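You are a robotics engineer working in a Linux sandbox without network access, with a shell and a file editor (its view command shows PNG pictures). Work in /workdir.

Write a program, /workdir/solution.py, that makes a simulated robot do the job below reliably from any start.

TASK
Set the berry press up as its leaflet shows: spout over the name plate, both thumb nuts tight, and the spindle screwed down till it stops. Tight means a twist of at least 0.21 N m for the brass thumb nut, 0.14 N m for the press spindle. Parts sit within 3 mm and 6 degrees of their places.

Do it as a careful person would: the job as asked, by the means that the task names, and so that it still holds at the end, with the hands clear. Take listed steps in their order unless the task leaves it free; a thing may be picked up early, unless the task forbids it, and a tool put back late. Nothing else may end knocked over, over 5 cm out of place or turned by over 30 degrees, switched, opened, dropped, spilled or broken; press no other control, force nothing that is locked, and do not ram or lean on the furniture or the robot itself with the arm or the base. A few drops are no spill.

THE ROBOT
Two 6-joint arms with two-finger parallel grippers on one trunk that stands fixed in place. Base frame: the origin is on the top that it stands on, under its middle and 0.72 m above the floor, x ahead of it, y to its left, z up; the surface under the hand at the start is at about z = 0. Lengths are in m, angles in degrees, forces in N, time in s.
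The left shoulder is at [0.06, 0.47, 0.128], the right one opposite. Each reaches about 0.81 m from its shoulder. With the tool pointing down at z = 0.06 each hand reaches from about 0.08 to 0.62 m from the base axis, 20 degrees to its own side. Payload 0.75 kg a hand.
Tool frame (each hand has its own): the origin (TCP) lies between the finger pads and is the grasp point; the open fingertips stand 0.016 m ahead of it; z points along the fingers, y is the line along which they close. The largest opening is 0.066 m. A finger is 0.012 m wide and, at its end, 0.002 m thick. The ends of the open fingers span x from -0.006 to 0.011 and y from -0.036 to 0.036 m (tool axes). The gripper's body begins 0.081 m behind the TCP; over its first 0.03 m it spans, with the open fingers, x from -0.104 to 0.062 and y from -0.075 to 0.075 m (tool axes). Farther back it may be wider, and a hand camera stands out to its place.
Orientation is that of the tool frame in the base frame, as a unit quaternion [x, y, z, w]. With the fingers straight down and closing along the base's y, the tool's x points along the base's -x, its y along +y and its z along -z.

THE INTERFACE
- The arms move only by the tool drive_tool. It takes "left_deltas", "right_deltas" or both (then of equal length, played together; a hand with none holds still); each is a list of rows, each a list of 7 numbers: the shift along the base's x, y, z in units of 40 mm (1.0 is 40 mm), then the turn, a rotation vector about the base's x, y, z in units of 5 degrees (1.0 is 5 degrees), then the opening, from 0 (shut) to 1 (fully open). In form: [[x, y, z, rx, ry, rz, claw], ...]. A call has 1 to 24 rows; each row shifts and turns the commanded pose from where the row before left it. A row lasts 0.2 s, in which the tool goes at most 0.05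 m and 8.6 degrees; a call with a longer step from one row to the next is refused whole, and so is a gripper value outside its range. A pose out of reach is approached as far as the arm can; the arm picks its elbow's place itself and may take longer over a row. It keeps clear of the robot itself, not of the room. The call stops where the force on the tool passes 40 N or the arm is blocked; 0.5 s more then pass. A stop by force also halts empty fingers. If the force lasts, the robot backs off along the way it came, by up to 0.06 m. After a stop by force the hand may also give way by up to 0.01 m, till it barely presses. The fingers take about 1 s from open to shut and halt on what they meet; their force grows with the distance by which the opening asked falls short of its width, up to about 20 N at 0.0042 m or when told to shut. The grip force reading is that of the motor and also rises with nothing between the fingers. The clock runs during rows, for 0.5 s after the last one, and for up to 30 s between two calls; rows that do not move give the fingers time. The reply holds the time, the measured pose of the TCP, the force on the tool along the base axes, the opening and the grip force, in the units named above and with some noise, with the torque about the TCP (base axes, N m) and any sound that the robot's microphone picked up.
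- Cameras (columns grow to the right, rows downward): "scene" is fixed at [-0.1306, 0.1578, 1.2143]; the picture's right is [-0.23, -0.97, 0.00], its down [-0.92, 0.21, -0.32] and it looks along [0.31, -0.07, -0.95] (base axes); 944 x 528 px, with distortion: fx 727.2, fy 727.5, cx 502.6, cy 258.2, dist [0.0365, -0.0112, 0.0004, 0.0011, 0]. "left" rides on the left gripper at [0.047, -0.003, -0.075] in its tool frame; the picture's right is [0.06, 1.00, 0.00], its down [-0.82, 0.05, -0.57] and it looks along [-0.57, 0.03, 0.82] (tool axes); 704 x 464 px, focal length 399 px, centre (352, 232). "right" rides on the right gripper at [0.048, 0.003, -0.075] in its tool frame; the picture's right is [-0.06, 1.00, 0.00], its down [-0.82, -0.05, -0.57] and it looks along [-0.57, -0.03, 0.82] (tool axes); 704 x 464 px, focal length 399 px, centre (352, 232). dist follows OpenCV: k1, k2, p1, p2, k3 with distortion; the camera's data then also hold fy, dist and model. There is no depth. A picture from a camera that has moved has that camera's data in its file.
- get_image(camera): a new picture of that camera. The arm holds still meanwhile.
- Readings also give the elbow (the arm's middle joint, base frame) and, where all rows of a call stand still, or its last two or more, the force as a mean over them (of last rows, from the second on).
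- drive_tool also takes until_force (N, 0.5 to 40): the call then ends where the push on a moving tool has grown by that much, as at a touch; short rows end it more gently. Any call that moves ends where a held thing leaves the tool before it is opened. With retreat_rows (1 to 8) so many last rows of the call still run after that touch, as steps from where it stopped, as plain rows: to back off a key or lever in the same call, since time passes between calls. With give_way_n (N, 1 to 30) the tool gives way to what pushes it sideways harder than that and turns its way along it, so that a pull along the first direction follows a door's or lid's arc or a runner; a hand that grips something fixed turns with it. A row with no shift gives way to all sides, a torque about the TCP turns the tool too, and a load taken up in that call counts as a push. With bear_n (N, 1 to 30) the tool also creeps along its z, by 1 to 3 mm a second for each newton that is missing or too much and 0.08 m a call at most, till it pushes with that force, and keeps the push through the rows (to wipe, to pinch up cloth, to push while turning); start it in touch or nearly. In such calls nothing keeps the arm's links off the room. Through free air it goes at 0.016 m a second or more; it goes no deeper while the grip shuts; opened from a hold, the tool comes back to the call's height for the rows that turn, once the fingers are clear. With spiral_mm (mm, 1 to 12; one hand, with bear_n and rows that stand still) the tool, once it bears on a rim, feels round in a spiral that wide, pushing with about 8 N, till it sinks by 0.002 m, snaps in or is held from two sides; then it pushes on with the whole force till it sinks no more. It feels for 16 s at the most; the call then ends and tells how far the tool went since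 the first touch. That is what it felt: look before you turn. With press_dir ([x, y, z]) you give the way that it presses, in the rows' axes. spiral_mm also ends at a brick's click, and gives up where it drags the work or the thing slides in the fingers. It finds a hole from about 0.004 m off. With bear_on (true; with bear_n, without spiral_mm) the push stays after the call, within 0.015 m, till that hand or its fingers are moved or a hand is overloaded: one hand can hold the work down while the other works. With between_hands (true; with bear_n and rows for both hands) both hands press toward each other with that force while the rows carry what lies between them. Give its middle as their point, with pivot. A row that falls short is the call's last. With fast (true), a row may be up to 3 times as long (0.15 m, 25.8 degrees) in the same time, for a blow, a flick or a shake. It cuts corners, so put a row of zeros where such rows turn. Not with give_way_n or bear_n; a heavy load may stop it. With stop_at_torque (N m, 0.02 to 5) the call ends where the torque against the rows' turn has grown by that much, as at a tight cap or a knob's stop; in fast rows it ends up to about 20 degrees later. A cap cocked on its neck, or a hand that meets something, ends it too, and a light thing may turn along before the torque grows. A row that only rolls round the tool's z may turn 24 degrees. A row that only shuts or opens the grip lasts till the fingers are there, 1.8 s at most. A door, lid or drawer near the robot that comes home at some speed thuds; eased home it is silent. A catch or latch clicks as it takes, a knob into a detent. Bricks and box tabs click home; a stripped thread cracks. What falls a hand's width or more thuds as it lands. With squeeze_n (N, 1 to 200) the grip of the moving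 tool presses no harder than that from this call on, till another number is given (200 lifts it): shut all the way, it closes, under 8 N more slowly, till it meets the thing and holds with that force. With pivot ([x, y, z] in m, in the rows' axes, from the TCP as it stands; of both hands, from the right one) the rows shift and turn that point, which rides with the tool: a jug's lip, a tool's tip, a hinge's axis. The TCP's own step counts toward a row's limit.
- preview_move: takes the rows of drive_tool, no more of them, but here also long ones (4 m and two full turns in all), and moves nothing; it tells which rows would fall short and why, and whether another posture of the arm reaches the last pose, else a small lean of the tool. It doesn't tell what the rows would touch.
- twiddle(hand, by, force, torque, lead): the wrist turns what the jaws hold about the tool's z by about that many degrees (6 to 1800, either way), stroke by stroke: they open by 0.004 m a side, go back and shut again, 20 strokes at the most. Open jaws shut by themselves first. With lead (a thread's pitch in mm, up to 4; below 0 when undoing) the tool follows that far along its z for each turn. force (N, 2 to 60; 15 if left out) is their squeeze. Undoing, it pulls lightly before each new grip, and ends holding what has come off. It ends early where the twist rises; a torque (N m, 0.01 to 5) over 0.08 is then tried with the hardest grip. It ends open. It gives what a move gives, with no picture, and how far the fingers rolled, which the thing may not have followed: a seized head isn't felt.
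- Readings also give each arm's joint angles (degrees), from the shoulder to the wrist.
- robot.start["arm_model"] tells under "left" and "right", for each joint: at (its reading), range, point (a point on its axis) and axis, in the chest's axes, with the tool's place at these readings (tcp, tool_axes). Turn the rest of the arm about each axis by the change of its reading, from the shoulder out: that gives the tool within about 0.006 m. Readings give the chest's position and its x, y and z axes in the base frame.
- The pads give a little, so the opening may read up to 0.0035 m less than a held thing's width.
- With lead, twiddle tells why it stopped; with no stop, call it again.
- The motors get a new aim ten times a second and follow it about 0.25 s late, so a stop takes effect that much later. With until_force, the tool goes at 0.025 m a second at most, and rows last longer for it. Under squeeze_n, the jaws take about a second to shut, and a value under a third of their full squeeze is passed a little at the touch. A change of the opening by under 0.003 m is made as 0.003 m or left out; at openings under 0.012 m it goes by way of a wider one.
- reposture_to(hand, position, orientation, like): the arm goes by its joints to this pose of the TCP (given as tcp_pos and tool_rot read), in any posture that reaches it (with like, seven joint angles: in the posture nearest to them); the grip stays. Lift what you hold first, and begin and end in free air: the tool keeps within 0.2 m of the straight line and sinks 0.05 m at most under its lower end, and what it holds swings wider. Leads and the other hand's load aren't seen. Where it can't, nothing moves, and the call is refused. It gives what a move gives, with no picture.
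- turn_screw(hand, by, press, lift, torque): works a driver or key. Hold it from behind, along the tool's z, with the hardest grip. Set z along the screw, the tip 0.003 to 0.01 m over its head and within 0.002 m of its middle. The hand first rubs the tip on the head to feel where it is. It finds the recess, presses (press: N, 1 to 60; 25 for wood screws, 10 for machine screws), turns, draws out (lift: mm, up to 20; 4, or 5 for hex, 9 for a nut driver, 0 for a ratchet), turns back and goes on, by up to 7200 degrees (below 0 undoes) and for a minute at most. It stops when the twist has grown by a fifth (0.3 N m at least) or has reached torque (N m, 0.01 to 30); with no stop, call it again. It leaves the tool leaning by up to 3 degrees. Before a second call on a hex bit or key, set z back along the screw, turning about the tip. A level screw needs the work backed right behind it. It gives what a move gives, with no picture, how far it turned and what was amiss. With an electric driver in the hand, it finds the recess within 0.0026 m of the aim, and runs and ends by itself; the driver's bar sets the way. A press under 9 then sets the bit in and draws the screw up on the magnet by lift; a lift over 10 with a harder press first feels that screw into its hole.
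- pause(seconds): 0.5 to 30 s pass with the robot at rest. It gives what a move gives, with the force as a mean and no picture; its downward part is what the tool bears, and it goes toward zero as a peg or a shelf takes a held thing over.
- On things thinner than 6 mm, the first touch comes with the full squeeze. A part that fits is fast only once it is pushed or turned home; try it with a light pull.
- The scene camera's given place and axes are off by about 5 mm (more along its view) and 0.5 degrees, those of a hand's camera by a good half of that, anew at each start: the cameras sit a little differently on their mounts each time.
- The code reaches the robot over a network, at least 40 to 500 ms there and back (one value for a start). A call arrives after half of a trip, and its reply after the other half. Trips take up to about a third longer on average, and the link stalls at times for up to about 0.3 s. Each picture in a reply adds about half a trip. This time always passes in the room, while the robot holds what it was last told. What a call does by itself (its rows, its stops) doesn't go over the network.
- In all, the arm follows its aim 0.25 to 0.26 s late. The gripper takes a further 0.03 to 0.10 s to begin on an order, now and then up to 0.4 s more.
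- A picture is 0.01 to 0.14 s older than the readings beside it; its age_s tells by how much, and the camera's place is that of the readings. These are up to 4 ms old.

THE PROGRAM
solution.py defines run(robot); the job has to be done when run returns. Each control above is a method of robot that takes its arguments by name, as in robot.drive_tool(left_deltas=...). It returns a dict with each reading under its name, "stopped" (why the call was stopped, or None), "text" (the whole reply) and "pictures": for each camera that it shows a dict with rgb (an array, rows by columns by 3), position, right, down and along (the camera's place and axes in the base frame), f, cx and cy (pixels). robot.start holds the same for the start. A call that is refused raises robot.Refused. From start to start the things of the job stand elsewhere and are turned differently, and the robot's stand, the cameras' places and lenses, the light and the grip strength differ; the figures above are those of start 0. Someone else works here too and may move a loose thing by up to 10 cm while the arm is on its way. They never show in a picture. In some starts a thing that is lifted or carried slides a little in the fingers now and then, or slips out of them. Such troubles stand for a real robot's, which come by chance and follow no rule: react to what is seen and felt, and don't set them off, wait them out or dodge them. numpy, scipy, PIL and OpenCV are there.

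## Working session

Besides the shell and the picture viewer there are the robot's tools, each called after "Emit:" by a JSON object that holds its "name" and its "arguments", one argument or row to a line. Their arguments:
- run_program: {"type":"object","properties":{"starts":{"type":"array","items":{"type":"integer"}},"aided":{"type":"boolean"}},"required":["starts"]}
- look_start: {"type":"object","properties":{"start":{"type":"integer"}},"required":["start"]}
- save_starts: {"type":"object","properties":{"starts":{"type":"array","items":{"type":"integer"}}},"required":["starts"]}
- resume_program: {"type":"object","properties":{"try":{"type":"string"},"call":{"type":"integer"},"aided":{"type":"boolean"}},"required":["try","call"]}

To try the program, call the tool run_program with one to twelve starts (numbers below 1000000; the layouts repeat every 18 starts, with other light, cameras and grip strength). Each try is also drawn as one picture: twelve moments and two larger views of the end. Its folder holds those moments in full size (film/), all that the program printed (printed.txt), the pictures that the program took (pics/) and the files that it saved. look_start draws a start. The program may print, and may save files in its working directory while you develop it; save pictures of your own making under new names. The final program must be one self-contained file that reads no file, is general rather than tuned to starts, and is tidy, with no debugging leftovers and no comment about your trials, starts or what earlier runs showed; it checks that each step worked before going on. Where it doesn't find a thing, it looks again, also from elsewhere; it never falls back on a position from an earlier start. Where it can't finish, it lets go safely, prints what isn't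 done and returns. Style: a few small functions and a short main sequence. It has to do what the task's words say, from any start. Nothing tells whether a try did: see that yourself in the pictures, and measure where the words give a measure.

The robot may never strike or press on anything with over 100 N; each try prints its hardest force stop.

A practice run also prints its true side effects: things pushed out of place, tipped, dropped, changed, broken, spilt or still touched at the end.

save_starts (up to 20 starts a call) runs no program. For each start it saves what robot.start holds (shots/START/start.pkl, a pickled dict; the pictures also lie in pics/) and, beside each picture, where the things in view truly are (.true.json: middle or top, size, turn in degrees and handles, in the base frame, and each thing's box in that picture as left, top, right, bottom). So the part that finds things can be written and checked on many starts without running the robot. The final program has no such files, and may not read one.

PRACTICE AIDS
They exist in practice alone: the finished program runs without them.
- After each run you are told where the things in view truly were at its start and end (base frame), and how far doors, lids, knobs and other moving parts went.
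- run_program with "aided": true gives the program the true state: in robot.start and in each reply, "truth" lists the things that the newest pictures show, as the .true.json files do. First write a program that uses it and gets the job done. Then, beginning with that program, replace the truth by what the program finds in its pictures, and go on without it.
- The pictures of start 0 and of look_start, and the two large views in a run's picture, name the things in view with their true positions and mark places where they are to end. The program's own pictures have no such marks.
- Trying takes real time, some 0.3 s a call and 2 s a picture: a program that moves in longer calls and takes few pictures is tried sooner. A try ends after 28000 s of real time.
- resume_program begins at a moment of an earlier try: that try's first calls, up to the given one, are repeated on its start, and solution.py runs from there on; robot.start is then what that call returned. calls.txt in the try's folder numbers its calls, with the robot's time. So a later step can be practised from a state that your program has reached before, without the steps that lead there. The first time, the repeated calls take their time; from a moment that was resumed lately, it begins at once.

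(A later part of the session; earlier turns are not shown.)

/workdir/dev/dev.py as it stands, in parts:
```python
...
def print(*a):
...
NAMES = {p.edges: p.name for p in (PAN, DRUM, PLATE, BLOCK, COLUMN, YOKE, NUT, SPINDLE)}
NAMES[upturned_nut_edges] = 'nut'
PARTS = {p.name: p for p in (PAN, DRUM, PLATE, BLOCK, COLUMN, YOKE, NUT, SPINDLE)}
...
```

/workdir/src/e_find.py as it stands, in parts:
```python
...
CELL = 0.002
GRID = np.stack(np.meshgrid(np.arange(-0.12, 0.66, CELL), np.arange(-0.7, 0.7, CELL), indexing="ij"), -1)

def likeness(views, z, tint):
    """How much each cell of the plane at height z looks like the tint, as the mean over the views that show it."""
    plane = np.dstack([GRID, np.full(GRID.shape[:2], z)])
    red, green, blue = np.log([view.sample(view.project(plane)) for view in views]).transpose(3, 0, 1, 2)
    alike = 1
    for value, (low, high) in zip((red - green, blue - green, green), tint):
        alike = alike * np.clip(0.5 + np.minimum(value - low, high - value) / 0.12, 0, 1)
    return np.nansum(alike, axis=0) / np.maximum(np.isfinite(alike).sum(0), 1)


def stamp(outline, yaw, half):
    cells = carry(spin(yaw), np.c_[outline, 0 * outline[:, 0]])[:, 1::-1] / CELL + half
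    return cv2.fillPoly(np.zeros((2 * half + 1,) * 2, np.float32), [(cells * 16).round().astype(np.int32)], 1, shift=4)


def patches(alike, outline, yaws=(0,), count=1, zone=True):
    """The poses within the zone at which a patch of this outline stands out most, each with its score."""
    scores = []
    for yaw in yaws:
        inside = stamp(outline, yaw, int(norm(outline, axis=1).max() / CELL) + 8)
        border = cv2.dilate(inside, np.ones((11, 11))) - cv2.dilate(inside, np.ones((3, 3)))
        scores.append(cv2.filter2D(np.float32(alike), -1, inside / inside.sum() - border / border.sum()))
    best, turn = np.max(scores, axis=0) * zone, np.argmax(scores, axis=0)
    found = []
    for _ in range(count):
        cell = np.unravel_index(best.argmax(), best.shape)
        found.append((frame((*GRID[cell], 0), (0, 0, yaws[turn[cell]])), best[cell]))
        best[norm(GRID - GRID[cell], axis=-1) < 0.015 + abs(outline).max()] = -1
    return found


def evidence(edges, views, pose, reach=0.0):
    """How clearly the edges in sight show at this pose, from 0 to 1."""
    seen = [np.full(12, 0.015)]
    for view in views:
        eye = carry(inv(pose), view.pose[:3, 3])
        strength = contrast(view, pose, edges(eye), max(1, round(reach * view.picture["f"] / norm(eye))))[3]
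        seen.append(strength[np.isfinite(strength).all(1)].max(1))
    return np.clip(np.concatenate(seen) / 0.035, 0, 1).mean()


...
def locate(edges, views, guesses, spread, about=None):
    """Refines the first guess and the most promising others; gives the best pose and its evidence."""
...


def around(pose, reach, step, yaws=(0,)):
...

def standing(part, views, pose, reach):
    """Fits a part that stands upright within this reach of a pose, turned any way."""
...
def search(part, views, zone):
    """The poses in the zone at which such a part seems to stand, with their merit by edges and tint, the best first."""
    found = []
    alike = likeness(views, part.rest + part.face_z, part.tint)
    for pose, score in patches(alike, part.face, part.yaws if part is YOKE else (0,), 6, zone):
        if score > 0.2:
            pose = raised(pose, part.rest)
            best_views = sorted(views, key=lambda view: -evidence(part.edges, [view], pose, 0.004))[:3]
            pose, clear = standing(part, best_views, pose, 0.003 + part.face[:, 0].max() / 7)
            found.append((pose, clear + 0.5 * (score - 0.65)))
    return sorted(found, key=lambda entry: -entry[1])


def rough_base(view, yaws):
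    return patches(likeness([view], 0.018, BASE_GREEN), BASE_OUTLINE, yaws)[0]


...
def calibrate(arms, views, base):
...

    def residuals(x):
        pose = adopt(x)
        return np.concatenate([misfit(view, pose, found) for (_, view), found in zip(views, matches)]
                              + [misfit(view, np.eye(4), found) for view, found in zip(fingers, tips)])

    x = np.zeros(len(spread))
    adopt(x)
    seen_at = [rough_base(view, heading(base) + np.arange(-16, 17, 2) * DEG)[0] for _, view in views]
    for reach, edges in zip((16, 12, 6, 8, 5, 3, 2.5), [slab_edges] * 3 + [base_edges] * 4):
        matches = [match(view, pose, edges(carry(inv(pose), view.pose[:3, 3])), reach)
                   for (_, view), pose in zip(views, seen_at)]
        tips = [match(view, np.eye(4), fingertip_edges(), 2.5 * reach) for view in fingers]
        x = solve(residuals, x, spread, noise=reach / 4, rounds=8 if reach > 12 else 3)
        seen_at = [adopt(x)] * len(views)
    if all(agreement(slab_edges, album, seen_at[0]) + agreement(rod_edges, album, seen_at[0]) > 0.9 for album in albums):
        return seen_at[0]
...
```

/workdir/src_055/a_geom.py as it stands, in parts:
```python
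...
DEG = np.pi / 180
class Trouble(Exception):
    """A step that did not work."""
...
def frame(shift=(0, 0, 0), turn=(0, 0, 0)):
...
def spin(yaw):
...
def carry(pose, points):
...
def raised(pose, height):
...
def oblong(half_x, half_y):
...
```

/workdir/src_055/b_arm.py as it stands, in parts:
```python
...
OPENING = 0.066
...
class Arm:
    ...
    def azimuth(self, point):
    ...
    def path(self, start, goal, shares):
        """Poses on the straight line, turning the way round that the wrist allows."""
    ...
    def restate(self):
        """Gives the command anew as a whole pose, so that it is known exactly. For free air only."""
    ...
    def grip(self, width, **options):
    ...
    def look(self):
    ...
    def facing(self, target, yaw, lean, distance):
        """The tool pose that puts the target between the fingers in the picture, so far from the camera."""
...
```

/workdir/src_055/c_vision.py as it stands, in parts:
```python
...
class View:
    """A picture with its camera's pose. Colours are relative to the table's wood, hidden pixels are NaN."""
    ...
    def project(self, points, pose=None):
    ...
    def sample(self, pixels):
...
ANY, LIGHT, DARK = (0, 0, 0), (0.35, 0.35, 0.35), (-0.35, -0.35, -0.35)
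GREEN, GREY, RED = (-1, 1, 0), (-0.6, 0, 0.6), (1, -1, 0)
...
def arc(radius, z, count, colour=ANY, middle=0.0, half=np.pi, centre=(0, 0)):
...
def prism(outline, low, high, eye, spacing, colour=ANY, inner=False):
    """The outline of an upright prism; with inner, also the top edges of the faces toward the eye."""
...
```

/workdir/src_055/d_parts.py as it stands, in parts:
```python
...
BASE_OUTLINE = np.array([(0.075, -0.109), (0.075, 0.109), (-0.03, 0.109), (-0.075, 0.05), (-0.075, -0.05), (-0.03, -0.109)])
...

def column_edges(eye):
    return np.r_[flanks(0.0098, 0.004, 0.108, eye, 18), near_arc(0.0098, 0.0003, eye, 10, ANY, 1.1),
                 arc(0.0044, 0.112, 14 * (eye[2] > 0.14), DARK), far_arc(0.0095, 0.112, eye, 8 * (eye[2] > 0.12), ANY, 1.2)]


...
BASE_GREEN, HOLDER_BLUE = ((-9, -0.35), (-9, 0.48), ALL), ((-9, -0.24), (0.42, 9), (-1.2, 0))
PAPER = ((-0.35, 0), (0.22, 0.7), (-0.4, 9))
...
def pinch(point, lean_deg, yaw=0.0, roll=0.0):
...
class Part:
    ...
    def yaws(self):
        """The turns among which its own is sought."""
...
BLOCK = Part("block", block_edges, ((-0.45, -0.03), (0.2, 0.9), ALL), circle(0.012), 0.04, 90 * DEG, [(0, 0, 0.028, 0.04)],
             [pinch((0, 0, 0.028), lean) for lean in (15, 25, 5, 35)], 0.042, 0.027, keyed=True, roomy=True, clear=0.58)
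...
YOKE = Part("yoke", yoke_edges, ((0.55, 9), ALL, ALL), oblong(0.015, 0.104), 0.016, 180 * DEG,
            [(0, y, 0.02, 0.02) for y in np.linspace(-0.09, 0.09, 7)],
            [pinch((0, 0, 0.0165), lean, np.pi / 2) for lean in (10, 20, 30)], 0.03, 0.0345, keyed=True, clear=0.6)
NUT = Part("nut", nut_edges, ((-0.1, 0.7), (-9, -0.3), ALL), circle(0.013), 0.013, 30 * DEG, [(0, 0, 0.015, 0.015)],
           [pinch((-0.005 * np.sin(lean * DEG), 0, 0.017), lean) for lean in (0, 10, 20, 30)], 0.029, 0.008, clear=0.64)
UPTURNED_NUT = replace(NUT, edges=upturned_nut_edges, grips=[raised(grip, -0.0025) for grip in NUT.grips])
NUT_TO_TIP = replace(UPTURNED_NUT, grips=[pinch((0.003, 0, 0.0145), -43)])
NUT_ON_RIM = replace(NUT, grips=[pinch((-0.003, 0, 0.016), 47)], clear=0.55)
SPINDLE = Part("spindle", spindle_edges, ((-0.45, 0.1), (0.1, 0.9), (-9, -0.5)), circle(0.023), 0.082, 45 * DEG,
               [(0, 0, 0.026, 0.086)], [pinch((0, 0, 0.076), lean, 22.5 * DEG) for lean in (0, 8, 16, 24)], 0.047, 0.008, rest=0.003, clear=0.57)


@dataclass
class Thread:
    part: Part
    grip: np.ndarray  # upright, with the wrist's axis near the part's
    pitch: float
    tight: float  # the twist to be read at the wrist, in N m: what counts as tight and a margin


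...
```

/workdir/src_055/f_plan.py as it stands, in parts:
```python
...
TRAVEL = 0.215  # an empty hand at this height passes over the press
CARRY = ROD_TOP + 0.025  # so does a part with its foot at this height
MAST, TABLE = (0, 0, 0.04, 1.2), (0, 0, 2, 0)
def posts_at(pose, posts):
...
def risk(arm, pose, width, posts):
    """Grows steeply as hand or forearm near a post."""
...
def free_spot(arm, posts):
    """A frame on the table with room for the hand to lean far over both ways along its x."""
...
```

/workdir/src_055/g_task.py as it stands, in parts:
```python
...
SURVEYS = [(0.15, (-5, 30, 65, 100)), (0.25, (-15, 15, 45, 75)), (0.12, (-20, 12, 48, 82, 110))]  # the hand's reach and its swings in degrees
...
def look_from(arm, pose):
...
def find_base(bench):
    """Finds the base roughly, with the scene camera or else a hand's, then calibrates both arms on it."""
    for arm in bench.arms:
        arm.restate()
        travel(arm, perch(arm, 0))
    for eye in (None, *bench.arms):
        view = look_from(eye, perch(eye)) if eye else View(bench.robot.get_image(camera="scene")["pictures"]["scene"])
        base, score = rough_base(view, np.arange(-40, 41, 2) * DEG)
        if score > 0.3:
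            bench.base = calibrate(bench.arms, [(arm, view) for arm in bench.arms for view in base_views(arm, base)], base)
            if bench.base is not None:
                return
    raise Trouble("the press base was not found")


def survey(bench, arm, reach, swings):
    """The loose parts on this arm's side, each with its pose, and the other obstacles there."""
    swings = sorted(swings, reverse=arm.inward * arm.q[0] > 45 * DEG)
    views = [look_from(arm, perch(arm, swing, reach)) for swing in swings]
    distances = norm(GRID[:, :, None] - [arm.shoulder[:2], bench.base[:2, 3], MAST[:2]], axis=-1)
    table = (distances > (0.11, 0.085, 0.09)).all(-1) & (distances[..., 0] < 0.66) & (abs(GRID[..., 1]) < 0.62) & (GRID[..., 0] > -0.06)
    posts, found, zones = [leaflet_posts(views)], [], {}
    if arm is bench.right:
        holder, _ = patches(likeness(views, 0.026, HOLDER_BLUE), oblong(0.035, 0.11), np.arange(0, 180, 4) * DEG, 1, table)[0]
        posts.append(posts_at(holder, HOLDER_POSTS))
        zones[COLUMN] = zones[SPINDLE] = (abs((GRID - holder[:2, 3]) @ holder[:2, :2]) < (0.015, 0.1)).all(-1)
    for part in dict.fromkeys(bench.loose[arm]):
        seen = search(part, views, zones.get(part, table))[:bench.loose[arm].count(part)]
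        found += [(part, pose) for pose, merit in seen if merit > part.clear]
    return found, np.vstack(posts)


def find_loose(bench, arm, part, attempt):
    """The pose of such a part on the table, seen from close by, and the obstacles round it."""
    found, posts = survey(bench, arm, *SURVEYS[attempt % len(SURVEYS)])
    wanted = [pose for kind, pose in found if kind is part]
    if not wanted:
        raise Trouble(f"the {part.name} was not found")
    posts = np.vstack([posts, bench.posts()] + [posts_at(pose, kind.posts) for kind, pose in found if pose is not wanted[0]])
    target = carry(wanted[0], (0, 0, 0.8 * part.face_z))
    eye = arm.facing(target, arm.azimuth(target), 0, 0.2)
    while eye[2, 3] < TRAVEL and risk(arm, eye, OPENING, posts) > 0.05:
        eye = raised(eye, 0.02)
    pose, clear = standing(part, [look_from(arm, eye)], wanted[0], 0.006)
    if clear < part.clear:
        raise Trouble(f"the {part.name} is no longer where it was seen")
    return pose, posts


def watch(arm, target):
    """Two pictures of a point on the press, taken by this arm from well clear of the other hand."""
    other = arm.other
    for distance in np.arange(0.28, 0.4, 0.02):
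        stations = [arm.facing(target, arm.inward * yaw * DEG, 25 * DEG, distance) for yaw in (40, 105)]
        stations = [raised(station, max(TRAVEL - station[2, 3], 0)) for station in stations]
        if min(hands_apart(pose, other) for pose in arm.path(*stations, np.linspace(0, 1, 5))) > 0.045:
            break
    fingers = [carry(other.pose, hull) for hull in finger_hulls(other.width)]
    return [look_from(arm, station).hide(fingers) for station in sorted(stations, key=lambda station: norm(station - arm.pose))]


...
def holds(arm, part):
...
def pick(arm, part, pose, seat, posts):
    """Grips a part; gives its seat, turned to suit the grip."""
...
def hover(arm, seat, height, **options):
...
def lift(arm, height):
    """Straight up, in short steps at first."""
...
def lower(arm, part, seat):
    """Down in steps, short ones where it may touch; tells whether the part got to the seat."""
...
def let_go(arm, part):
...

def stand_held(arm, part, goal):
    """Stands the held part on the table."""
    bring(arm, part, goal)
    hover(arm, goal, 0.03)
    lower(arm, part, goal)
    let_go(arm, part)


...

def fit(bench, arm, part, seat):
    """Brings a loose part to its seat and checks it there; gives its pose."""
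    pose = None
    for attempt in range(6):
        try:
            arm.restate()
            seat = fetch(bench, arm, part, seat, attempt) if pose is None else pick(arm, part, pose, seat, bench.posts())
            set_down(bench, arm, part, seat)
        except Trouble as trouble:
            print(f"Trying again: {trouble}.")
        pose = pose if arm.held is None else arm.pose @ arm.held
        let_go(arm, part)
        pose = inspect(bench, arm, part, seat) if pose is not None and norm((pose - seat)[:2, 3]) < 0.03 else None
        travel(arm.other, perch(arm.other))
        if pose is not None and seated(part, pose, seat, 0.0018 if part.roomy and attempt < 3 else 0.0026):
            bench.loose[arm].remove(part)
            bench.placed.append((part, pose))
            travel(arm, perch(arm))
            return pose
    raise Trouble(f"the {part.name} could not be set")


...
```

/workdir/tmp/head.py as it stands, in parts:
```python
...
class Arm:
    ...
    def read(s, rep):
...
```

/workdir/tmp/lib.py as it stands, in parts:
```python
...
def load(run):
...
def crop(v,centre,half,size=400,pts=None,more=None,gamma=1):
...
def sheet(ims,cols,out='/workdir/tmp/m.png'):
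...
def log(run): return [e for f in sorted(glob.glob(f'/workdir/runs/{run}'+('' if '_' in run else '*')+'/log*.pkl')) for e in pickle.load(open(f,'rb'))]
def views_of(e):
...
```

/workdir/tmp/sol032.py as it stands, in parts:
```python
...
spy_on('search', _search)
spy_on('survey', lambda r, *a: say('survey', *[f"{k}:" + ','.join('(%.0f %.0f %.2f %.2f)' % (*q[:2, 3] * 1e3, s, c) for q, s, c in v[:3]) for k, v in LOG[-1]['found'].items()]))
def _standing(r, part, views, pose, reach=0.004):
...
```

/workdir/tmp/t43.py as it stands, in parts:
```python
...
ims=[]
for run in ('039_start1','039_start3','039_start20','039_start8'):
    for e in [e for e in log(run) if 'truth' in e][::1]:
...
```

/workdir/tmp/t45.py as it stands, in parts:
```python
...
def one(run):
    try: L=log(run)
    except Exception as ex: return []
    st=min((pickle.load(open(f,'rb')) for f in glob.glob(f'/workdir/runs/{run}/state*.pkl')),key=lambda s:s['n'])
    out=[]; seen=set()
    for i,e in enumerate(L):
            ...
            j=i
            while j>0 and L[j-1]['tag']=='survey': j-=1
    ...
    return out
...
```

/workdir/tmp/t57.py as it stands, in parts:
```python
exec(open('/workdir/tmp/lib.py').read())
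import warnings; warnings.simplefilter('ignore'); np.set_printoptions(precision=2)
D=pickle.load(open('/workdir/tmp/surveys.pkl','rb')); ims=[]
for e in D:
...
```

View /workdir/runs/055_start76/pics/006_scene.png

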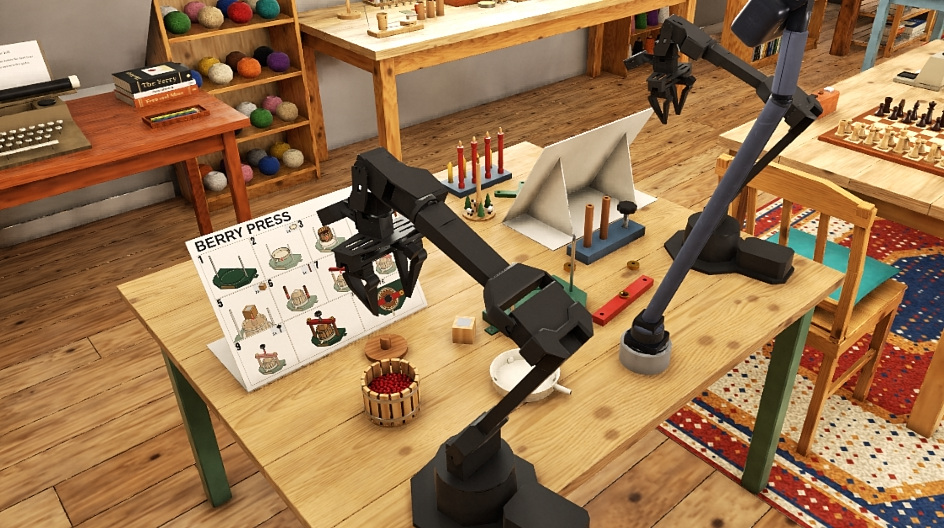

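```bash
cd /workdir && cat src/c_vision.py | sed -n 1,135p; cat > tmp/t59.py <<'E'
exec(open('/workdir/tmp/lib.py').read())
import json,warnings; warnings.simplefilter('ignore')
j=json.load(open('runs/055_start76/pics/006_scene.json')); print(list(j))
j['rgb']=cv2.imread('runs/055_start76/pics/006_scene.png')[...,::-1]
try: p,s=rough_base(View(j),np.arange(-40,41,2)*DEG); print(p[:2,3],s)
except Exception as e: print(repr(e))
S=[e for e in log('055_start65') if e['tag']=='survey' and e['n']>260][:3]; ims=[]
for e in S:
    for v in views_of(e):
        c=np.array((.466,.152,.02))
        if np.isfinite(v.sample(v.project(c[None,None]))).all(): ims.append(crop(v,c,.08,300))
sheet(ims,5)
E
python3 tmp/t59.py
```

```text
# ---------------------------------------------------------------- pictures

def camera_pose(picture):
    axes = np.c_[picture["right"], picture["down"], picture["along"]]
    return frame(picture["position"], Rotation.from_matrix(axes).as_rotvec())


class View:
    """A picture with its camera's pose. Colours are relative to the table's wood, hidden pixels are NaN."""

    def __init__(self, picture, pose=None):
        self.picture = picture
        self.pose = camera_pose(picture) if pose is None else pose
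        self.posts = np.zeros((0, 4))  # upright cylinders that block the view: x, y, radius, top
        rgb = picture["rgb"].astype(np.float32) + 4
        some = rgb[::4, ::4].reshape(-1, 3)
        red, green, blue = some.T
        woody = (red > 90) & (green > 0.68 * red) & (green < 0.97 * red) & (blue < 0.82 * green) & (blue > 0.35 * green)
        self.rgb = rgb / np.median(some[woody] if woody.sum() > 100 else some, axis=0)

    def project(self, points, pose=None):
        pose, picture = self.pose if pose is None else pose, self.picture
        local = (points - pose[:3, 3]) @ pose[:3, :3]
        flat = local[..., :2] / np.maximum(local[..., 2:], 0.004)
        if picture.get("dist") is not None:
            square = np.minimum((flat ** 2).sum(-1, keepdims=True), 1)
            flat = flat * (1 + picture["dist"][0] * square + picture["dist"][1] * square ** 2)
        return flat * picture["f"] + (picture["cx"] - 0.5, picture["cy"] - 0.5)

    def hide(self, hulls):
        mask = np.zeros(self.rgb.shape[:2], np.uint8)
        for hull in hulls:
            cv2.fillConvexPoly(mask, cv2.convexHull(self.project(hull).round().astype(np.int32)), 1)
        self.rgb = np.where(cv2.dilate(mask, np.ones((5, 5)))[..., None], np.float32("nan"), self.rgb)
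        return self

    def screened(self, points):
        """Which points lie behind a post."""
        ray = self.pose[:3, 3] - points
        ray /= norm(ray[:, :2], axis=1, keepdims=True)
        toward = self.posts[:, :2] - points[:, None, :2]
        along = (toward * ray[:, None, :2]).sum(-1)
        half = np.sqrt(np.maximum(self.posts[:, 2] ** 2 - (toward ** 2).sum(-1) + along ** 2, 0))
        height = points[:, 2:] + np.maximum(along - half, 0.012) * ray[:, 2:]
        return ((half > 0) & (along + half > 0.012) & (height < self.posts[:, 3])).any(1)

    def sample(self, pixels):
        u, v = np.clip(pixels, -9, 9999).astype(np.float32).transpose(2, 0, 1)
        return cv2.remap(self.rgb, u, v, cv2.INTER_LINEAR, borderValue=(np.nan,) * 3)


# An edge is a row of nine: its point, its direction, and the colour weights in which the side to its
# left, as the camera sees it, is higher. Weights of zero stand for any change of colour.
ANY, LIGHT, DARK = (0, 0, 0), (0.35, 0.35, 0.35), (-0.35, -0.35, -0.35)
GREEN, GREY, RED = (-1, 1, 0), (-0.6, 0, 0.6), (1, -1, 0)
WHITE, BROWN = (0, 0, 0.7), (1.5, -1.9, 0)


def line(start, end, count, colour=ANY):
    along = np.subtract(end, start)
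    points = start + np.outer((np.arange(count) + 0.5) / count, along)
    return np.c_[points, np.tile([*along / norm(along), *colour], (count, 1))]


def arc(radius, z, count, colour=ANY, middle=0.0, half=np.pi, centre=(0, 0)):
    a = middle + half * ((2 * np.arange(count) + 1) / count - 1)
    return np.c_[centre[0] + radius * np.cos(a), centre[1] + radius * np.sin(a), np.full(count, z),
                 -np.sin(a), np.cos(a), np.tile([0, *colour], (count, 1))]


def bearing(eye, centre=(0, 0)):
    return np.arctan2(eye[1] - centre[1], eye[0] - centre[0])


def near_arc(radius, z, eye, count, colour=ANY, half=1.2):
    return arc(radius, z, count, colour, bearing(eye), half)


def far_arc(radius, z, eye, count, colour=ANY, half=1.6):
    return arc(radius, z, count, colour, bearing(eye) + np.pi, half)


def flanks(radius, low, high, eye, count, colour=ANY, centre=(0, 0)):
    """The two outlines of an upright cylinder."""
    half = np.arccos(min(radius / norm(eye[:2] - centre), 1))
    right, left = (centre + radius * np.array([np.cos(a), np.sin(a)]) for a in bearing(eye, centre) + np.array([half, -half]))
    return np.r_[line((*right, low), (*right, high), count, colour), line((*left, high), (*left, low), count, colour)]


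def prism(outline, low, high, eye, spacing, colour=ANY, inner=False):
    """The outline of an upright prism; with inner, also the top edges of the faces toward the eye."""
    edges = []
    for a, b in zip(outline, np.roll(outline, -1, axis=0)):
        count = int(norm(b - a) / spacing) + 1
        seen = (b[1] - a[1]) * (eye[0] - a[0]) > (b[0] - a[0]) * (eye[1] - a[1])
        edges.append(line((*a, low if seen else high), (*b, low if seen else high), count, colour))
        if seen and inner:
            edges.append(line((*a, high), (*b, high), count))
    return np.vstack(edges)


def contrast(view, pose, edges, reach):
    """Each edge's pixel and normal, and the strength of its colour step at offsets along that normal."""
    pixels = view.project(carry(pose, edges[:, :3]))
    along = view.project(carry(pose, edges[:, :3] + 1e-4 * edges[:, 3:6])) - pixels
    along /= norm(along, axis=1, keepdims=True) + 1e-12
    normals = np.c_[-along[:, 1], along[:, 0]]
    offsets = np.arange(-reach - 2.5, reach + 2.6, 0.5)
    across = pixels[:, None] + offsets[:, None] * normals[:, None]
    profile = np.mean([view.sample(across + k * along[:, None]) for k in (-1, 0, 1)], axis=0)
    fall = -gaussian_filter1d(profile, 1.6, axis=1, order=1, truncate=3)[:, 5:-5]
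    level = 0.4 + 0.6 * gaussian_filter1d(profile.mean(-1), 1.6, axis=1, truncate=3)[:, 5:-5]
    strength = np.where(edges[:, 6:].any(1)[:, None], (fall * edges[:, None, 6:]).sum(-1), 0.5 * norm(fall, axis=-1))
    strength[view.screened(carry(pose, edges[:, :3]))] = np.nan
    return pixels, normals, offsets[5:-5], strength / level


def match(view, pose, edges, reach):
    """The edges found within reach (pixels): their model points, pixels and normals, and how many were in sight."""
    pixels, normals, offsets, strength = contrast(view, pose, edges, reach)
    in_sight = np.isfinite(strength[:, abs(offsets) < 1.1]).all(1)
    before, here, after = strength[:, :-2], strength[:, 1:-1], strength[:, 2:]
    peaks = np.where((here >= before) & (here > after), np.minimum(here, 0.06 + 0.1 * here), 0)
    best = np.arange(len(edges)), np.argmax(peaks * np.exp(-0.7 * (offsets[1:-1] / reach) ** 2), axis=1)
    found = in_sight & (peaks[best] > 0.008)
    before, here, after = before[best][found], here[best][found], after[best][found]
    shift = offsets[1:-1][best[1]][found] + 0.25 * (after - before) / (2 * here - before - after)
    return edges[found, :3], pixels[found] + shift[:, None] * normals[found], normals[found], in_sight.sum()


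def misfit(view, pose, matched, camera=None):
    points, pixels, normals, _ = matched
    return ((view.project(carry(pose, points), camera) - pixels) * normals).sum(1)


['position', 'right', 'down', 'along', 'f', 'cx', 'cy', 'fy', 'dist', 'model', 'age_s']
[-0.12  -0.578] 0.35675943
```

View /workdir/tmp/m.png

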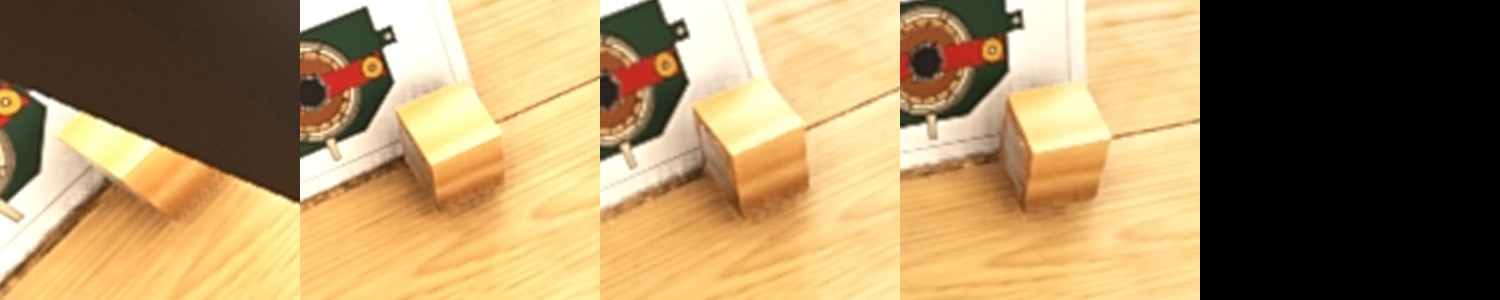

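```bash
cd /workdir && python3 - <<'E'
def sub(f,a,b):
    s=open(f).read(); assert s.count(a)==1,(f,a); open(f,'w').write(s.replace(a,b))
sub('src/e_find.py','''def rough_base(view, yaws):
    return patches(likeness([view], 0.018, BASE_GREEN), BASE_OUTLINE, yaws)[0]
''','''def rough_base(arms, view, yaws):
    """The best green patch of the base's shape that both arms reach, with its score."""
    shared = np.all([norm(GRID - arm.shoulder[:2], axis=-1) < 0.7 for arm in arms], axis=0)
    return patches(likeness([view], 0.018, BASE_GREEN), BASE_OUTLINE, yaws, 1, shared)[0]
''')
sub('src/e_find.py','rough_base(view, heading','rough_base(arms, view, heading')
sub('src/g_task.py','rough_base(view, np','rough_base(bench.arms, view, np')
sub('src/g_task.py','''    for attempt in range(6):
        try:
            arm.restate()''','''    for attempt in range(10):
        try:
            arm.restate()''')
E
cat dev/cal.py; cat dev/drop.py; for r in runs/0[345]*; do [ -f $r/calls.txt ] && [ -f $r/dev.txt ] && grep -m1 calib $r/dev.txt | cut -c1-8; done | cut -d' ' -f1 | sort | uniq -c; grep -h "block" runs/039_*/dev.txt | grep -v -E "survey|plan" | cut -c1-170
```

```text
def run(robot):
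    bench, _ = begin(robot)
    try:
        find_base(bench)
        for arm in bench.arms:
            for y in (ROD_Y, -ROD_Y): watch(arm, carry(bench.base, (0, y, .19)))
            travel(arm, perch(arm))
        say('END')
    finally: finish()
def run(robot):
    bench, _ = begin(robot)
    rng = np.random.default_rng(int(abs(robot.start['pictures']['scene']['position'][0]) * 1e5))
    try:
        find_base(bench)
        for arm, parts in ((bench.right, (NUT, YOKE, COLUMN, SPINDLE, NUT, COLUMN)), (bench.left, (BLOCK, PLATE, DRUM))):
            for part in parts:
                try:
                    arm.restate()
                    pose, posts = find_loose(bench, arm, part, 0)
                    pick(arm, part, pose, bench.seat(0.1), posts)
                    h = rng.uniform(0.035, 0.15)
                    lift(arm, h)
                    arm.grip(arm.width + 0.008); arm.grip(OPENING)
                    say('DROPPED', part.name, round(h, 3))
                except Trouble as t:
                    say('TROUBLE', t)
                travel(arm, perch(arm))
            for k in (0, 1):
                T = {}
                look = arm.look
                def spy():
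                    v = look()
                    for t in SPY[0].truth: T[t['name'], tuple(np.round(t['centre'], 2))] = t
                    return v
                arm.look = spy; survey(bench, arm, *SURVEYS[k]); del arm.look
                LOG[-1]['truth'] = list(T.values()); LOG[-1]['side'] = arm.side
                if k: say('TRUTH', *[f"{t['name'].split()[-1]} {t['centre']} tilt {t['tilt']};" for t in T.values() if t['name'].split()[-1] in PARTS])
            travel(arm, perch(arm))
        checkpoint(bench)
    finally:
        finish()
     64 [39
      3 [41
[219 414s] TRUTH pan [0.144, 0.212, 0.013] tilt 0; block [0.385, 0.245, 0.02] tilt 0; yoke [0.182, -0.282, 0.012] tilt 0; column [0.405, -0.23, 0.082] tilt 0; column [0.4
[245 464s] DROPPED block 0.082
[318 599s] TRUTH pan [0.144, 0.212, 0.013] tilt 0; drum [0.232, 0.474, 0.038] tilt 0; plate [0.358, 0.349, 0.018] tilt 0; block [0.385, 0.261, 0.021] tilt 90; yoke [0.182
[220 343s] TRUTH pan [0.107, 0.227, 0.013] tilt 0; drum [0.234, 0.434, 0.038] tilt 0; plate [0.372, 0.339, 0.018] tilt 0; block [0.37, 0.22, 0.02] tilt 0; yoke [0.113, -0
[247 382s] DROPPED block 0.082
[319 486s] TRUTH pan [0.107, 0.227, 0.013] tilt 0; drum [0.251, 0.452, 0.038] tilt 0; plate [0.37, 0.339, 0.018] tilt 0; block [0.368, 0.218, 0.02] tilt 0; yoke [0.113, -
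[216 403s] TRUTH pan [0.125, 0.211, 0.013] tilt 0; drum [0.277, 0.366, 0.038] tilt 0; plate [0.377, 0.256, 0.018] tilt 0; block [0.396, 0.085, 0.02] tilt 0; yoke [0.01, -
[242 453s] DROPPED block 0.111
[318 593s] TRUTH pan [0.125, 0.211, 0.013] tilt 0; drum [0.321, 0.354, 0.038] tilt 0; plate [0.373, 0.262, 0.018] tilt 0; block [0.39, 0.106, 0.02] tilt 0; yoke [0.01, -0
[222 345s] TRUTH pan [0.177, 0.124, 0.013] tilt 0; drum [0.301, 0.391, 0.038] tilt 0; plate [0.444, 0.274, 0.018] tilt 0; block [0.413, 0.131, 0.02] tilt 0; yoke [0.094, 
[238 375s] TROUBLE the block is no longer where it was seen
[311 490s] TRUTH pan [0.177, 0.124, 0.013] tilt 0; drum [0.302, 0.399, 0.038] tilt 0; plate [0.447, 0.28, 0.018] tilt 0; block [0.413, 0.131, 0.02] tilt 0; yoke [0.094, -
[228 413s] TRUTH pan [0.131, 0.238, 0.013] tilt 0; drum [0.228, 0.396, 0.038] tilt 0; plate [0.37, 0.37, 0.018] tilt 0; block [0.326, 0.144, 0.02] tilt 0; yoke [0.117, -0
[255 463s] DROPPED block 0.143
[327 589s] TRUTH pan [0.131, 0.238, 0.013] tilt 0; drum [0.231, 0.413, 0.038] tilt 0; plate [0.369, 0.368, 0.018] tilt 0; block [0.324, 0.145, 0.02] tilt 0; yoke [0.117, 
[207 351s] TRUTH pan [0.149, 0.177, 0.013] tilt 0; drum [0.279, 0.394, 0.038] tilt 0; plate [0.4, 0.315, 0.018] tilt 0; block [0.359, 0.107, 0.02] tilt 0; yoke [0.032, -0
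[234 399s] DROPPED block 0.124
[310 524s] TRUTH pan [0.149, 0.177, 0.013] tilt 0; drum [0.286, 0.409, 0.038] tilt 0; plate [0.399, 0.321, 0.018] tilt 0; block [0.378, 0.11, 0.02] tilt 0; yoke [0.032, -
```

```bash
cd /workdir; cat > tmp/t60.py <<'E'
exec(open('/workdir/tmp/lib.py').read())
import warnings,os; warnings.simplefilter('ignore'); np.set_printoptions(precision=2)
if not os.path.exists('tmp/cubes.pkl'):
    D=[e for e in pickle.load(open('/workdir/tmp/surveys.pkl','rb')) if e['part']=='block'][::2]
    for run,c,n0 in (('055_start65',(.466,.152,0),260),('039_start1',(.385,.261,0),290)):
        st=pickle.load(open(sorted(glob.glob(f'runs/{run}/state*'))[0],'rb'))
        D+=[dict(e,run=run,base=st['base'],pose=frame(c)) for e in log(run) if e['tag']=='survey' and e['n']>n0]
    pickle.dump(D,open('tmp/cubes.pkl','wb'))
D=pickle.load(open('tmp/cubes.pkl','rb'))
def cube_edges(eye): return prism(oblong(.0205,.0205),0,.0415,eye,.005,inner=True)
def cube_scores(V,zone):
    """dense evidence"""
    cells=GRID[zone]; best=np.zeros(len(cells)); turn=np.zeros(len(cells))
    plane=lambda z:np.dstack([GRID,np.full(GRID.shape[:2],z)])
    G=[np.array(np.gradient(cv2.GaussianBlur(np.log(v.sample(v.project(plane(.0415)))),(0,0),.6),axis=(0,1))) for v in V]
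    out=[]
    for yaw in BLOCK.yaws[::2]:
        sides=[]
        for k in range(4):
            a=yaw+k*np.pi/2; d=np.array([np.cos(a),np.sin(a)],np.float32)
            if k<2:
                E=np.array([np.clip((norm(np.tensordot(d,g,1),axis=-1)-norm(np.tensordot(d[::-1]*(1,-1),g,1),axis=-1))/.05,0,1) for g in G]); E=np.float32(np.nansum(E,0)/np.maximum(np.isfinite(E).sum(0),1)); sides.append(E)
        s=[]
        for k in range(4):
            K=stamp(oblong(1e-4,.018)+(.0205,0),yaw+k*np.pi/2,16); s.append(cv2.filter2D(sides[k%2],-1,K/K.sum()))
        out.append(np.prod(np.array(s)+.1,0)**.25)
    return np.array(out)*zone
for e in D:
    V=views_of(e); sh=(.06,.47)
    d=norm(GRID[:,:,None]-[sh,e['base'][:2,3],MAST[:2]],axis=-1); table=(d>(.11,.085,.09)).all(-1)&(d[...,0]<.6)&(abs(GRID[...,1])<.62)&(GRID[...,0]>-.06)
    t=time.time(); S=cube_scores(V,table); best=S.max(0); C=[]
    for _ in range(12):
        c=np.unravel_index(best.argmax(),best.shape); C.append((GRID[c],best[c],BLOCK.yaws[::2][S[:,c[0],c[1]].argmax()])); best[norm(GRID-GRID[c],axis=-1)<.02]=0
    ok=[norm(c[0]-e['pose'][:2,3])<.012 for c in C]
    ev=[locate(cube_edges,V,around(frame((*c[0],0),(0,0,c[2])),0,1),(0.01,0.01,0.0012,0.002,0.002,0.1))[1] for c in C]
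    k=ok.index(True) if any(ok) else None
    print(e['run'],e['n'],k,'' if k is None else '%.2f %.2f'%(C[k][1],ev[k]),'| bad',[(c[0].round(2).tolist(),round(float(c[1]),2),round(float(x),2)) for x,c in sorted([(x,c) for x,c,o in zip(ev,C,ok) if not o],key=lambda a:-a[0])[:1]],round(time.time()-t,1))
E
python3 tmp/t60.py
```

```text
032_start1 266 0 1.02 0.87 | bad [([0.42, 0.49], 0.92, 0.82)] 1.6
032_start3 264 0 1.08 0.85 | bad [([0.46, 0.43], 0.94, 0.85)] 1.5
033_start20 321 0 1.08 0.86 | bad [([0.55, 0.34], 0.91, 0.83)] 1.6
033_start23 258 0 1.03 0.87 | bad [([0.52, 0.44], 0.96, 0.85)] 1.6
035_start27 240 0 1.05 0.86 | bad [([0.54, 0.34], 0.87, 0.87)] 1.5
036_start28 248 1 0.91 0.83 | bad [([0.54, 0.41], 0.89, 0.83)] 1.5
036_start31 248 0 0.93 0.90 | bad [([0.53, 0.44], 0.91, 0.84)] 1.5
036_start34 247 0 1.01 0.88 | bad [([0.51, 0.37], 0.87, 0.9)] 1.5
036_start42 240 0 0.94 0.81 | bad [([0.53, 0.42], 0.92, 0.83)] 1.5
038_start0 254 0 1.01 0.83 | bad [([0.51, 0.4], 0.93, 0.86)] 1.6
040_start55 244 0 1.07 0.88 | bad [([0.42, 0.48], 0.96, 0.81)] 1.5
040_start57 270 0 1.04 0.80 | bad [([0.46, 0.43], 0.94, 0.83)] 1.5
040_start59 280 0 1.04 0.85 | bad [([0.52, 0.44], 0.99, 0.84)] 1.5
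040_start61 271 0 1.07 0.94 | bad [([0.46, 0.45], 0.92, 0.83)] 1.5
040_start63 242 0 1.07 0.80 | bad [([0.54, 0.33], 0.9, 0.84)] 1.5
040_start68 317 0 1.00 0.88 | bad [([0.47, 0.46], 0.93, 0.82)] 1.6
055_start65 277 0 0.96 0.77 | bad [([0.55, 0.34], 0.94, 0.87)] 1.5
055_start65 291 0 0.96 0.79 | bad [([0.55, 0.35], 0.9, 0.84)] 1.9
055_start65 303 0 0.94 0.78 | bad [([0.55, 0.35], 0.86, 0.84)] 1.4
055_start65 323 1 0.99 0.81 | bad [([0.55, 0.34], 0.99, 0.88)] 1.4
055_start65 337 0 0.96 0.74 | bad [([0.55, 0.15], 0.86, 0.81)] 1.8
039_start1 310 1 0.89 0.84 | bad [([0.2, 0.49], 0.78, 0.85)] 1.6
039_start1 318 0 0.91 0.92 | bad [([0.42, 0.49], 0.81, 0.86)] 1.6
```

```bash
cd /workdir && python3 - <<'E'
def sub(f,a,b):
    s=open(f).read(); assert s.count(a)==1,(f,a); open(f,'w').write(s.replace(a,b))
def between(f,a,b,new):
    s=open(f).read(); i=s.index(a); j=s.index(b,i); open(f,'w').write(s[:i]+new+s[j:])
between('src/e_find.py','def likeness','def stamp','''def colours(views, z):
    """The logarithms of the colours of the cells of the plane at height z, in each view."""
    plane = np.dstack([GRID, np.full(GRID.shape[:2], z)])
    return np.log([view.sample(view.project(plane)) for view in views])


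def mean_of_views(values):
    return np.float32(np.nansum(values, axis=0) / np.maximum(np.isfinite(values).sum(0), 1))


def likeness(views, z, tint):
    """How much each cell of the plane at height z looks like the tint."""
    red, green, blue = colours(views, z).transpose(3, 0, 1, 2)
    alike = 1
    for value, (low, high) in zip((red - green, blue - green, green), tint):
        alike = alike * np.clip(0.5 + np.minimum(value - low, high - value) / 0.12, 0, 1)
    return mean_of_views(alike)


''')
between('src/e_find.py','def patches','def evidence','''def peaks(scores, yaws, count, zone, apart):
    """The best poses within the zone, given a map of scores for each yaw, each with its score."""
    best, turn = np.max(scores, axis=0) * zone, np.argmax(scores, axis=0)
    found = []
    for _ in range(count):
        cell = np.unravel_index(best.argmax(), best.shape)
        found.append((frame((*GRID[cell], 0), (0, 0, yaws[turn[cell]])), best[cell]))
        best[norm(GRID - GRID[cell], axis=-1) < apart] = -1
    return found


def patches(alike, outline, yaws, count, zone):
    """The poses at which a patch of this outline stands out most."""
    scores = []
    for yaw in yaws:
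        inside = stamp(outline, yaw, int(norm(outline, axis=1).max() / CELL) + 8)
        border = cv2.dilate(inside, np.ones((11, 11))) - cv2.dilate(inside, np.ones((3, 3)))
        scores.append(cv2.filter2D(alike, -1, inside / inside.sum() - border / border.sum()))
    return peaks(scores, yaws, count, zone, 0.015 + abs(outline).max())


def cubes(views, count, zone):
    """The poses at which edges enclose the top of a tumbled block, which has the table's own tint."""
    slopes = np.gradient(colours(views, CUBE.face_z), axis=(1, 2))
    paper = cv2.blur(likeness(views, CUBE.face_z, PAPER), (45, 45))
    yaws, sides = np.arange(0, 360, 10) * DEG, []
    for yaw in yaws:
        across, along = norm(np.tensordot(np.float32(spin(-yaw)[:2, :2]), slopes, 1), axis=-1)
        side = stamp(CUBE.face[:2] * (1, 0.9), yaw, 16)
        sides.append(cv2.filter2D(mean_of_views(np.clip((across - along) / 0.06, 0.1, 1)), -1, side / side.sum()))
    return peaks(np.prod(np.split(np.array(sides), 4), axis=0) ** 0.25 - 0.6 * paper, yaws, count, zone, 0.02)


''')
between('src/e_find.py','    found = []\n    alike = likeness(views, part.rest','        if score > 0.2','''    if part is CUBE:
        candidates = cubes(views, 6, zone)
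    else:
        candidates = patches(likeness(views, part.rest + part.face_z, part.tint), part.face, part.yaws if part is YOKE else (0,), 6, zone)
    found = []
    for pose, score in candidates:
''')
sub('src/d_parts.py','''def column_edges''','''def cube_edges(eye):
    """The outline of the block whichever face is up."""
    return prism(oblong(0.0205, 0.0205), 0, 0.0415, eye, 0.005, inner=True)


def block_end_edges(eye):
    """The steel face on the block's top or the socket in its foot, whichever is in sight."""
    slope = (eye[2] - 0.02) / norm(eye)
    return prism(oblong(0.014, 0.014), 0.04, 0.04, eye, 0.003, GREY) if slope > 0.3 else arc(0.0125, 0, 40 * (slope < -0.3), LIGHT)


def column_edges''')
between('src/d_parts.py','UPTURNED_NUT =','SPINDLE = Part','')
sub('src/d_parts.py','''rest=0.003, clear=0.57)
''','''rest=0.003, clear=0.57)

# Parts that have fallen and lie the wrong way up.
UPTURNED_NUT = replace(NUT, edges=upturned_nut_edges, grips=[raised(grip, -0.0025) for grip in NUT.grips])
NUT_TO_TIP = replace(UPTURNED_NUT, period=360 * DEG, grips=[pinch((0.003, 0, 0.0145), -43)])
NUT_ON_RIM = replace(NUT, grips=[pinch((-0.003, 0, 0.016), 47)], clear=0.55)
CUBE = replace(BLOCK, edges=cube_edges, face=oblong(0.0205, 0.0205), face_z=0.0415)
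CUBE_TO_MOVE = replace(CUBE, period=360 * DEG, grips=[spin(yaw * DEG) @ grip for grip in BLOCK.grips for yaw in (0, 90, 180, 270)])
CUBE_TO_TIP = replace(CUBE_TO_MOVE, grips=[pinch((0.005, 0, 0.027), -45)])
''')
sub('src/g_task.py','def survey(bench, arm, reach, swings):','def survey(bench, arm, wanted, reach, swings):')
sub('src/g_task.py','''dict.fromkeys(bench.loose[arm]):
        seen = search(part, views, zones.get(part, table))[:bench.loose[arm].count(part)]''','''{part.name: part for part in (*bench.loose[arm], wanted)}.values():
        seen = search(part, views, zones.get(part, table))[:max(bench.loose[arm].count(part), 1)]''')
between('src/g_task.py','def find_loose','def watch','''def close_look(arm, part, pose, posts, aside_deg=0):
    target = carry(pose, (0, 0, 0.8 * part.face_z))
    eye = arm.facing(target, arm.azimuth(target) + aside_deg * DEG, 0, 0.2)
    while eye[2, 3] < TRAVEL and risk(arm, eye, OPENING, posts) > 0.05:
        eye = raised(eye, 0.02)
    return look_from(arm, eye)


def find_loose(bench, arm, part, attempt):
    """The pose of such a part on the table, seen from close by, and the obstacles round it."""
    found, posts = survey(bench, arm, part, *SURVEYS[attempt % len(SURVEYS)])
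    wanted = [pose for kind, pose in found if kind is part]
    if not wanted:
        raise Trouble(f"the {part.name} was not found")
    posts = np.vstack([posts, bench.posts()] + [posts_at(pose, kind.posts) for kind, pose in found if pose is not wanted[0]])
    pose, clear = standing(part, [close_look(arm, part, wanted[0], posts)], wanted[0], 0.006)
    if clear < part.clear:
        raise Trouble(f"the {part.name} is no longer where it was seen")
    return pose, posts


''')
between('src/g_task.py','def stand_held','def fit(','''def shift(arm, part, pose, goal, posts, height=0.04):
    """Picks a part up, carries it at this height and stands it on the table again."""
    goal = pick(arm, part, pose, goal, posts)
    lift(arm, height)
    hover(arm, goal, height)
    hover(arm, goal, 0.025)
    lower(arm, part, goal)
    if not holds(arm, part):
        raise Trouble(f"the {part.name} slipped out of the fingers")
    let_go(arm, part)


def stand_on_rim(arm, pose, posts):
    """Moves an upturned nut to a free spot and tips it onto its rim, to be taken from its top; gives its pose."""
    spot = free_spot(arm, posts)
    shift(arm, UPTURNED_NUT, raised(pose, -pose[2, 3]), spot, posts, CARRY)
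    shift(arm, NUT_TO_TIP, spot, spot @ frame((0.005, 0, 0.011), (0, -86 * DEG, 0)), posts)
    return spot @ frame((-0.01, 0, 0.013), (0, 90 * DEG, 0))


def stand_block_up(arm, pose, posts):
    """Moves the block to a free spot and tips it over till its steel face is up."""
    views = [close_look(arm, CUBE, pose, posts, aside) for aside in (-40, 40)]
    tip = frame((0.021, 0, 0.021), (0, -90 * DEG, 0))
    lies = itertools.product([pose @ spin(yaw * DEG) for yaw in (0, 90, 180, 270)], (0, 1, 2))
    pose, tips = max(lies, key=lambda lie: evidence(block_end_edges, views, lie[0] @ np.linalg.matrix_power(tip, -lie[1]), 0.002))
    spot = free_spot(arm, posts)
    shift(arm, CUBE_TO_MOVE, pose, spot, posts, CARRY)
    for _ in range(tips):
        shift(arm, CUBE_TO_TIP, spot, spot @ tip, posts)


def fetch(bench, arm, part, seat, attempt):
    """Finds a loose part and grips it; gives its seat, turned to suit the grip."""
    if part is BLOCK and attempt and attempt % 2 == 0:
        stand_block_up(arm, *find_loose(bench, arm, CUBE, attempt))
    pose, posts = find_loose(bench, arm, part, attempt)
    if part is NUT and evidence(boss_edges, [arm.look()], pose, 0.001) > 0.55:
        return pick(arm, NUT_ON_RIM, stand_on_rim(arm, pose, posts), seat, np.vstack([posts, TABLE]))
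    return pick(arm, part, pose, seat, posts)


''')
s=open('src/g_task.py').read()
s=s.replace('def shift(','def restand(').replace('    shift(arm','    restand(arm'); open('src/g_task.py','w').write(s)
sub('dev/dev.py',"NAMES[upturned_nut_edges] = 'nut'","NAMES[upturned_nut_edges] = 'nut'; NAMES[cube_edges] = 'block'")
between('tmp/t60.py','def cube_edges','for e in D:\n    V','')
between('tmp/t60.py','    t=time.time(); S=',"round(time.time()-t,1))","""    t=time.time(); F=search(CUBE,V,table); ok=[norm((q-e['pose'])[:2,3])<.012 for q,_ in F]
    print(e['run'],e['n'],[('OK' if o else q[:2,3].round(2).tolist(),round(float(m),2)) for (q,m),o in zip(F[:2],ok)],""")
E
sed -i 's/d\[...,0\]<.6)/d[...,0]<.66)/' tmp/t60.py; python3 tmp/t60.py; ls runs/055_start65/state* runs/055_start7[0145]/state2*
```

```text
032_start1 266 [] 2.0
032_start3 264 [] 2.0
033_start20 321 [] 1.9
033_start23 258 [] 1.9
035_start27 240 [] 2.0
036_start28 248 [] 2.0
036_start31 248 [] 2.0
036_start34 247 [] 2.0
036_start42 240 [] 2.0
038_start0 254 [] 2.0
040_start55 244 [] 2.1
040_start57 270 [] 2.1
040_start59 280 [] 2.1
040_start61 271 [] 1.9
040_start63 242 [] 1.9
040_start68 317 [] 2.0
055_start65 277 [] 1.9
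055_start65 291 [] 2.4
055_start65 303 [] 2.0
055_start65 323 [] 2.0
055_start65 337 [] 2.4
039_start1 310 [] 1.8
039_start1 318 [] 1.9
runs/055_start65/state103.pkl
runs/055_start65/state170.pkl
runs/055_start65/state237.pkl
runs/055_start65/state39.pkl
runs/055_start70/state255.pkl
runs/055_start71/state241.pkl
runs/055_start74/state266.pkl
runs/055_start75/state249.pkl
```

```bash
cd /workdir && sed -i 's/np.prod(np.split(np.array(sides), 4), axis=0)/np.prod(np.split(np.abs(sides), 4), axis=0)/' src/e_find.py && python3 tmp/t60.py
```

```text
032_start1 266 [('OK', 0.9), ([0.31, -0.09], 0.84)] 3.2
032_start3 264 [('OK', 0.96), ([0.24, -0.1], 0.78)] 3.0
033_start20 321 [('OK', 0.96), ([0.27, -0.11], 0.78)] 3.0
033_start23 258 [('OK', 0.91), ([0.28, -0.07], 0.81)] 3.0
035_start27 240 [('OK', 0.96), ([0.28, -0.12], 0.84)] 3.1
036_start28 248 [([0.29, -0.16], 0.87), ([0.31, -0.09], 0.85)] 3.1
036_start31 248 [([0.27, -0.07], 0.85), ([0.3, -0.08], 0.83)] 3.0
036_start34 247 [('OK', 0.93), ([0.28, -0.15], 0.82)] 3.1
036_start42 240 [('OK', 0.86), ([0.26, -0.08], 0.71)] 3.3
038_start0 254 [('OK', 0.91), ([0.31, -0.09], 0.82)] 3.2
040_start55 244 [('OK', 0.93), ([0.29, -0.08], 0.8)] 3.2
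040_start57 270 [('OK', 0.91), ([0.23, -0.08], 0.85)] 3.2
040_start59 280 [('OK', 0.92), ([0.29, -0.07], 0.79)] 3.1
040_start61 271 [('OK', 1.06), ([0.27, -0.08], 0.8)] 3.1
040_start63 242 [('OK', 0.9), ([0.28, -0.14], 0.85)] 3.1
040_start68 317 [('OK', 0.94), ([0.28, -0.07], 0.81)] 3.1
055_start65 277 [('OK', 0.83), ([0.27, -0.13], 0.77)] 3.1
055_start65 291 [('OK', 0.8), ([0.27, -0.16], 0.78)] 3.4
055_start65 303 [('OK', 0.78), ([0.28, -0.16], 0.75)] 3.1
055_start65 323 [('OK', 0.87), ([0.27, -0.13], 0.78)] 3.1
055_start65 337 [([0.27, -0.15], 0.76), ('OK', 0.75)] 3.4
039_start1 310 [([0.24, 0.5], 0.94), ([0.24, 0.46], 0.92)] 3.1
039_start1 318 [('OK', 0.96), ([0.37, 0.29], 0.64)] 3.1
```

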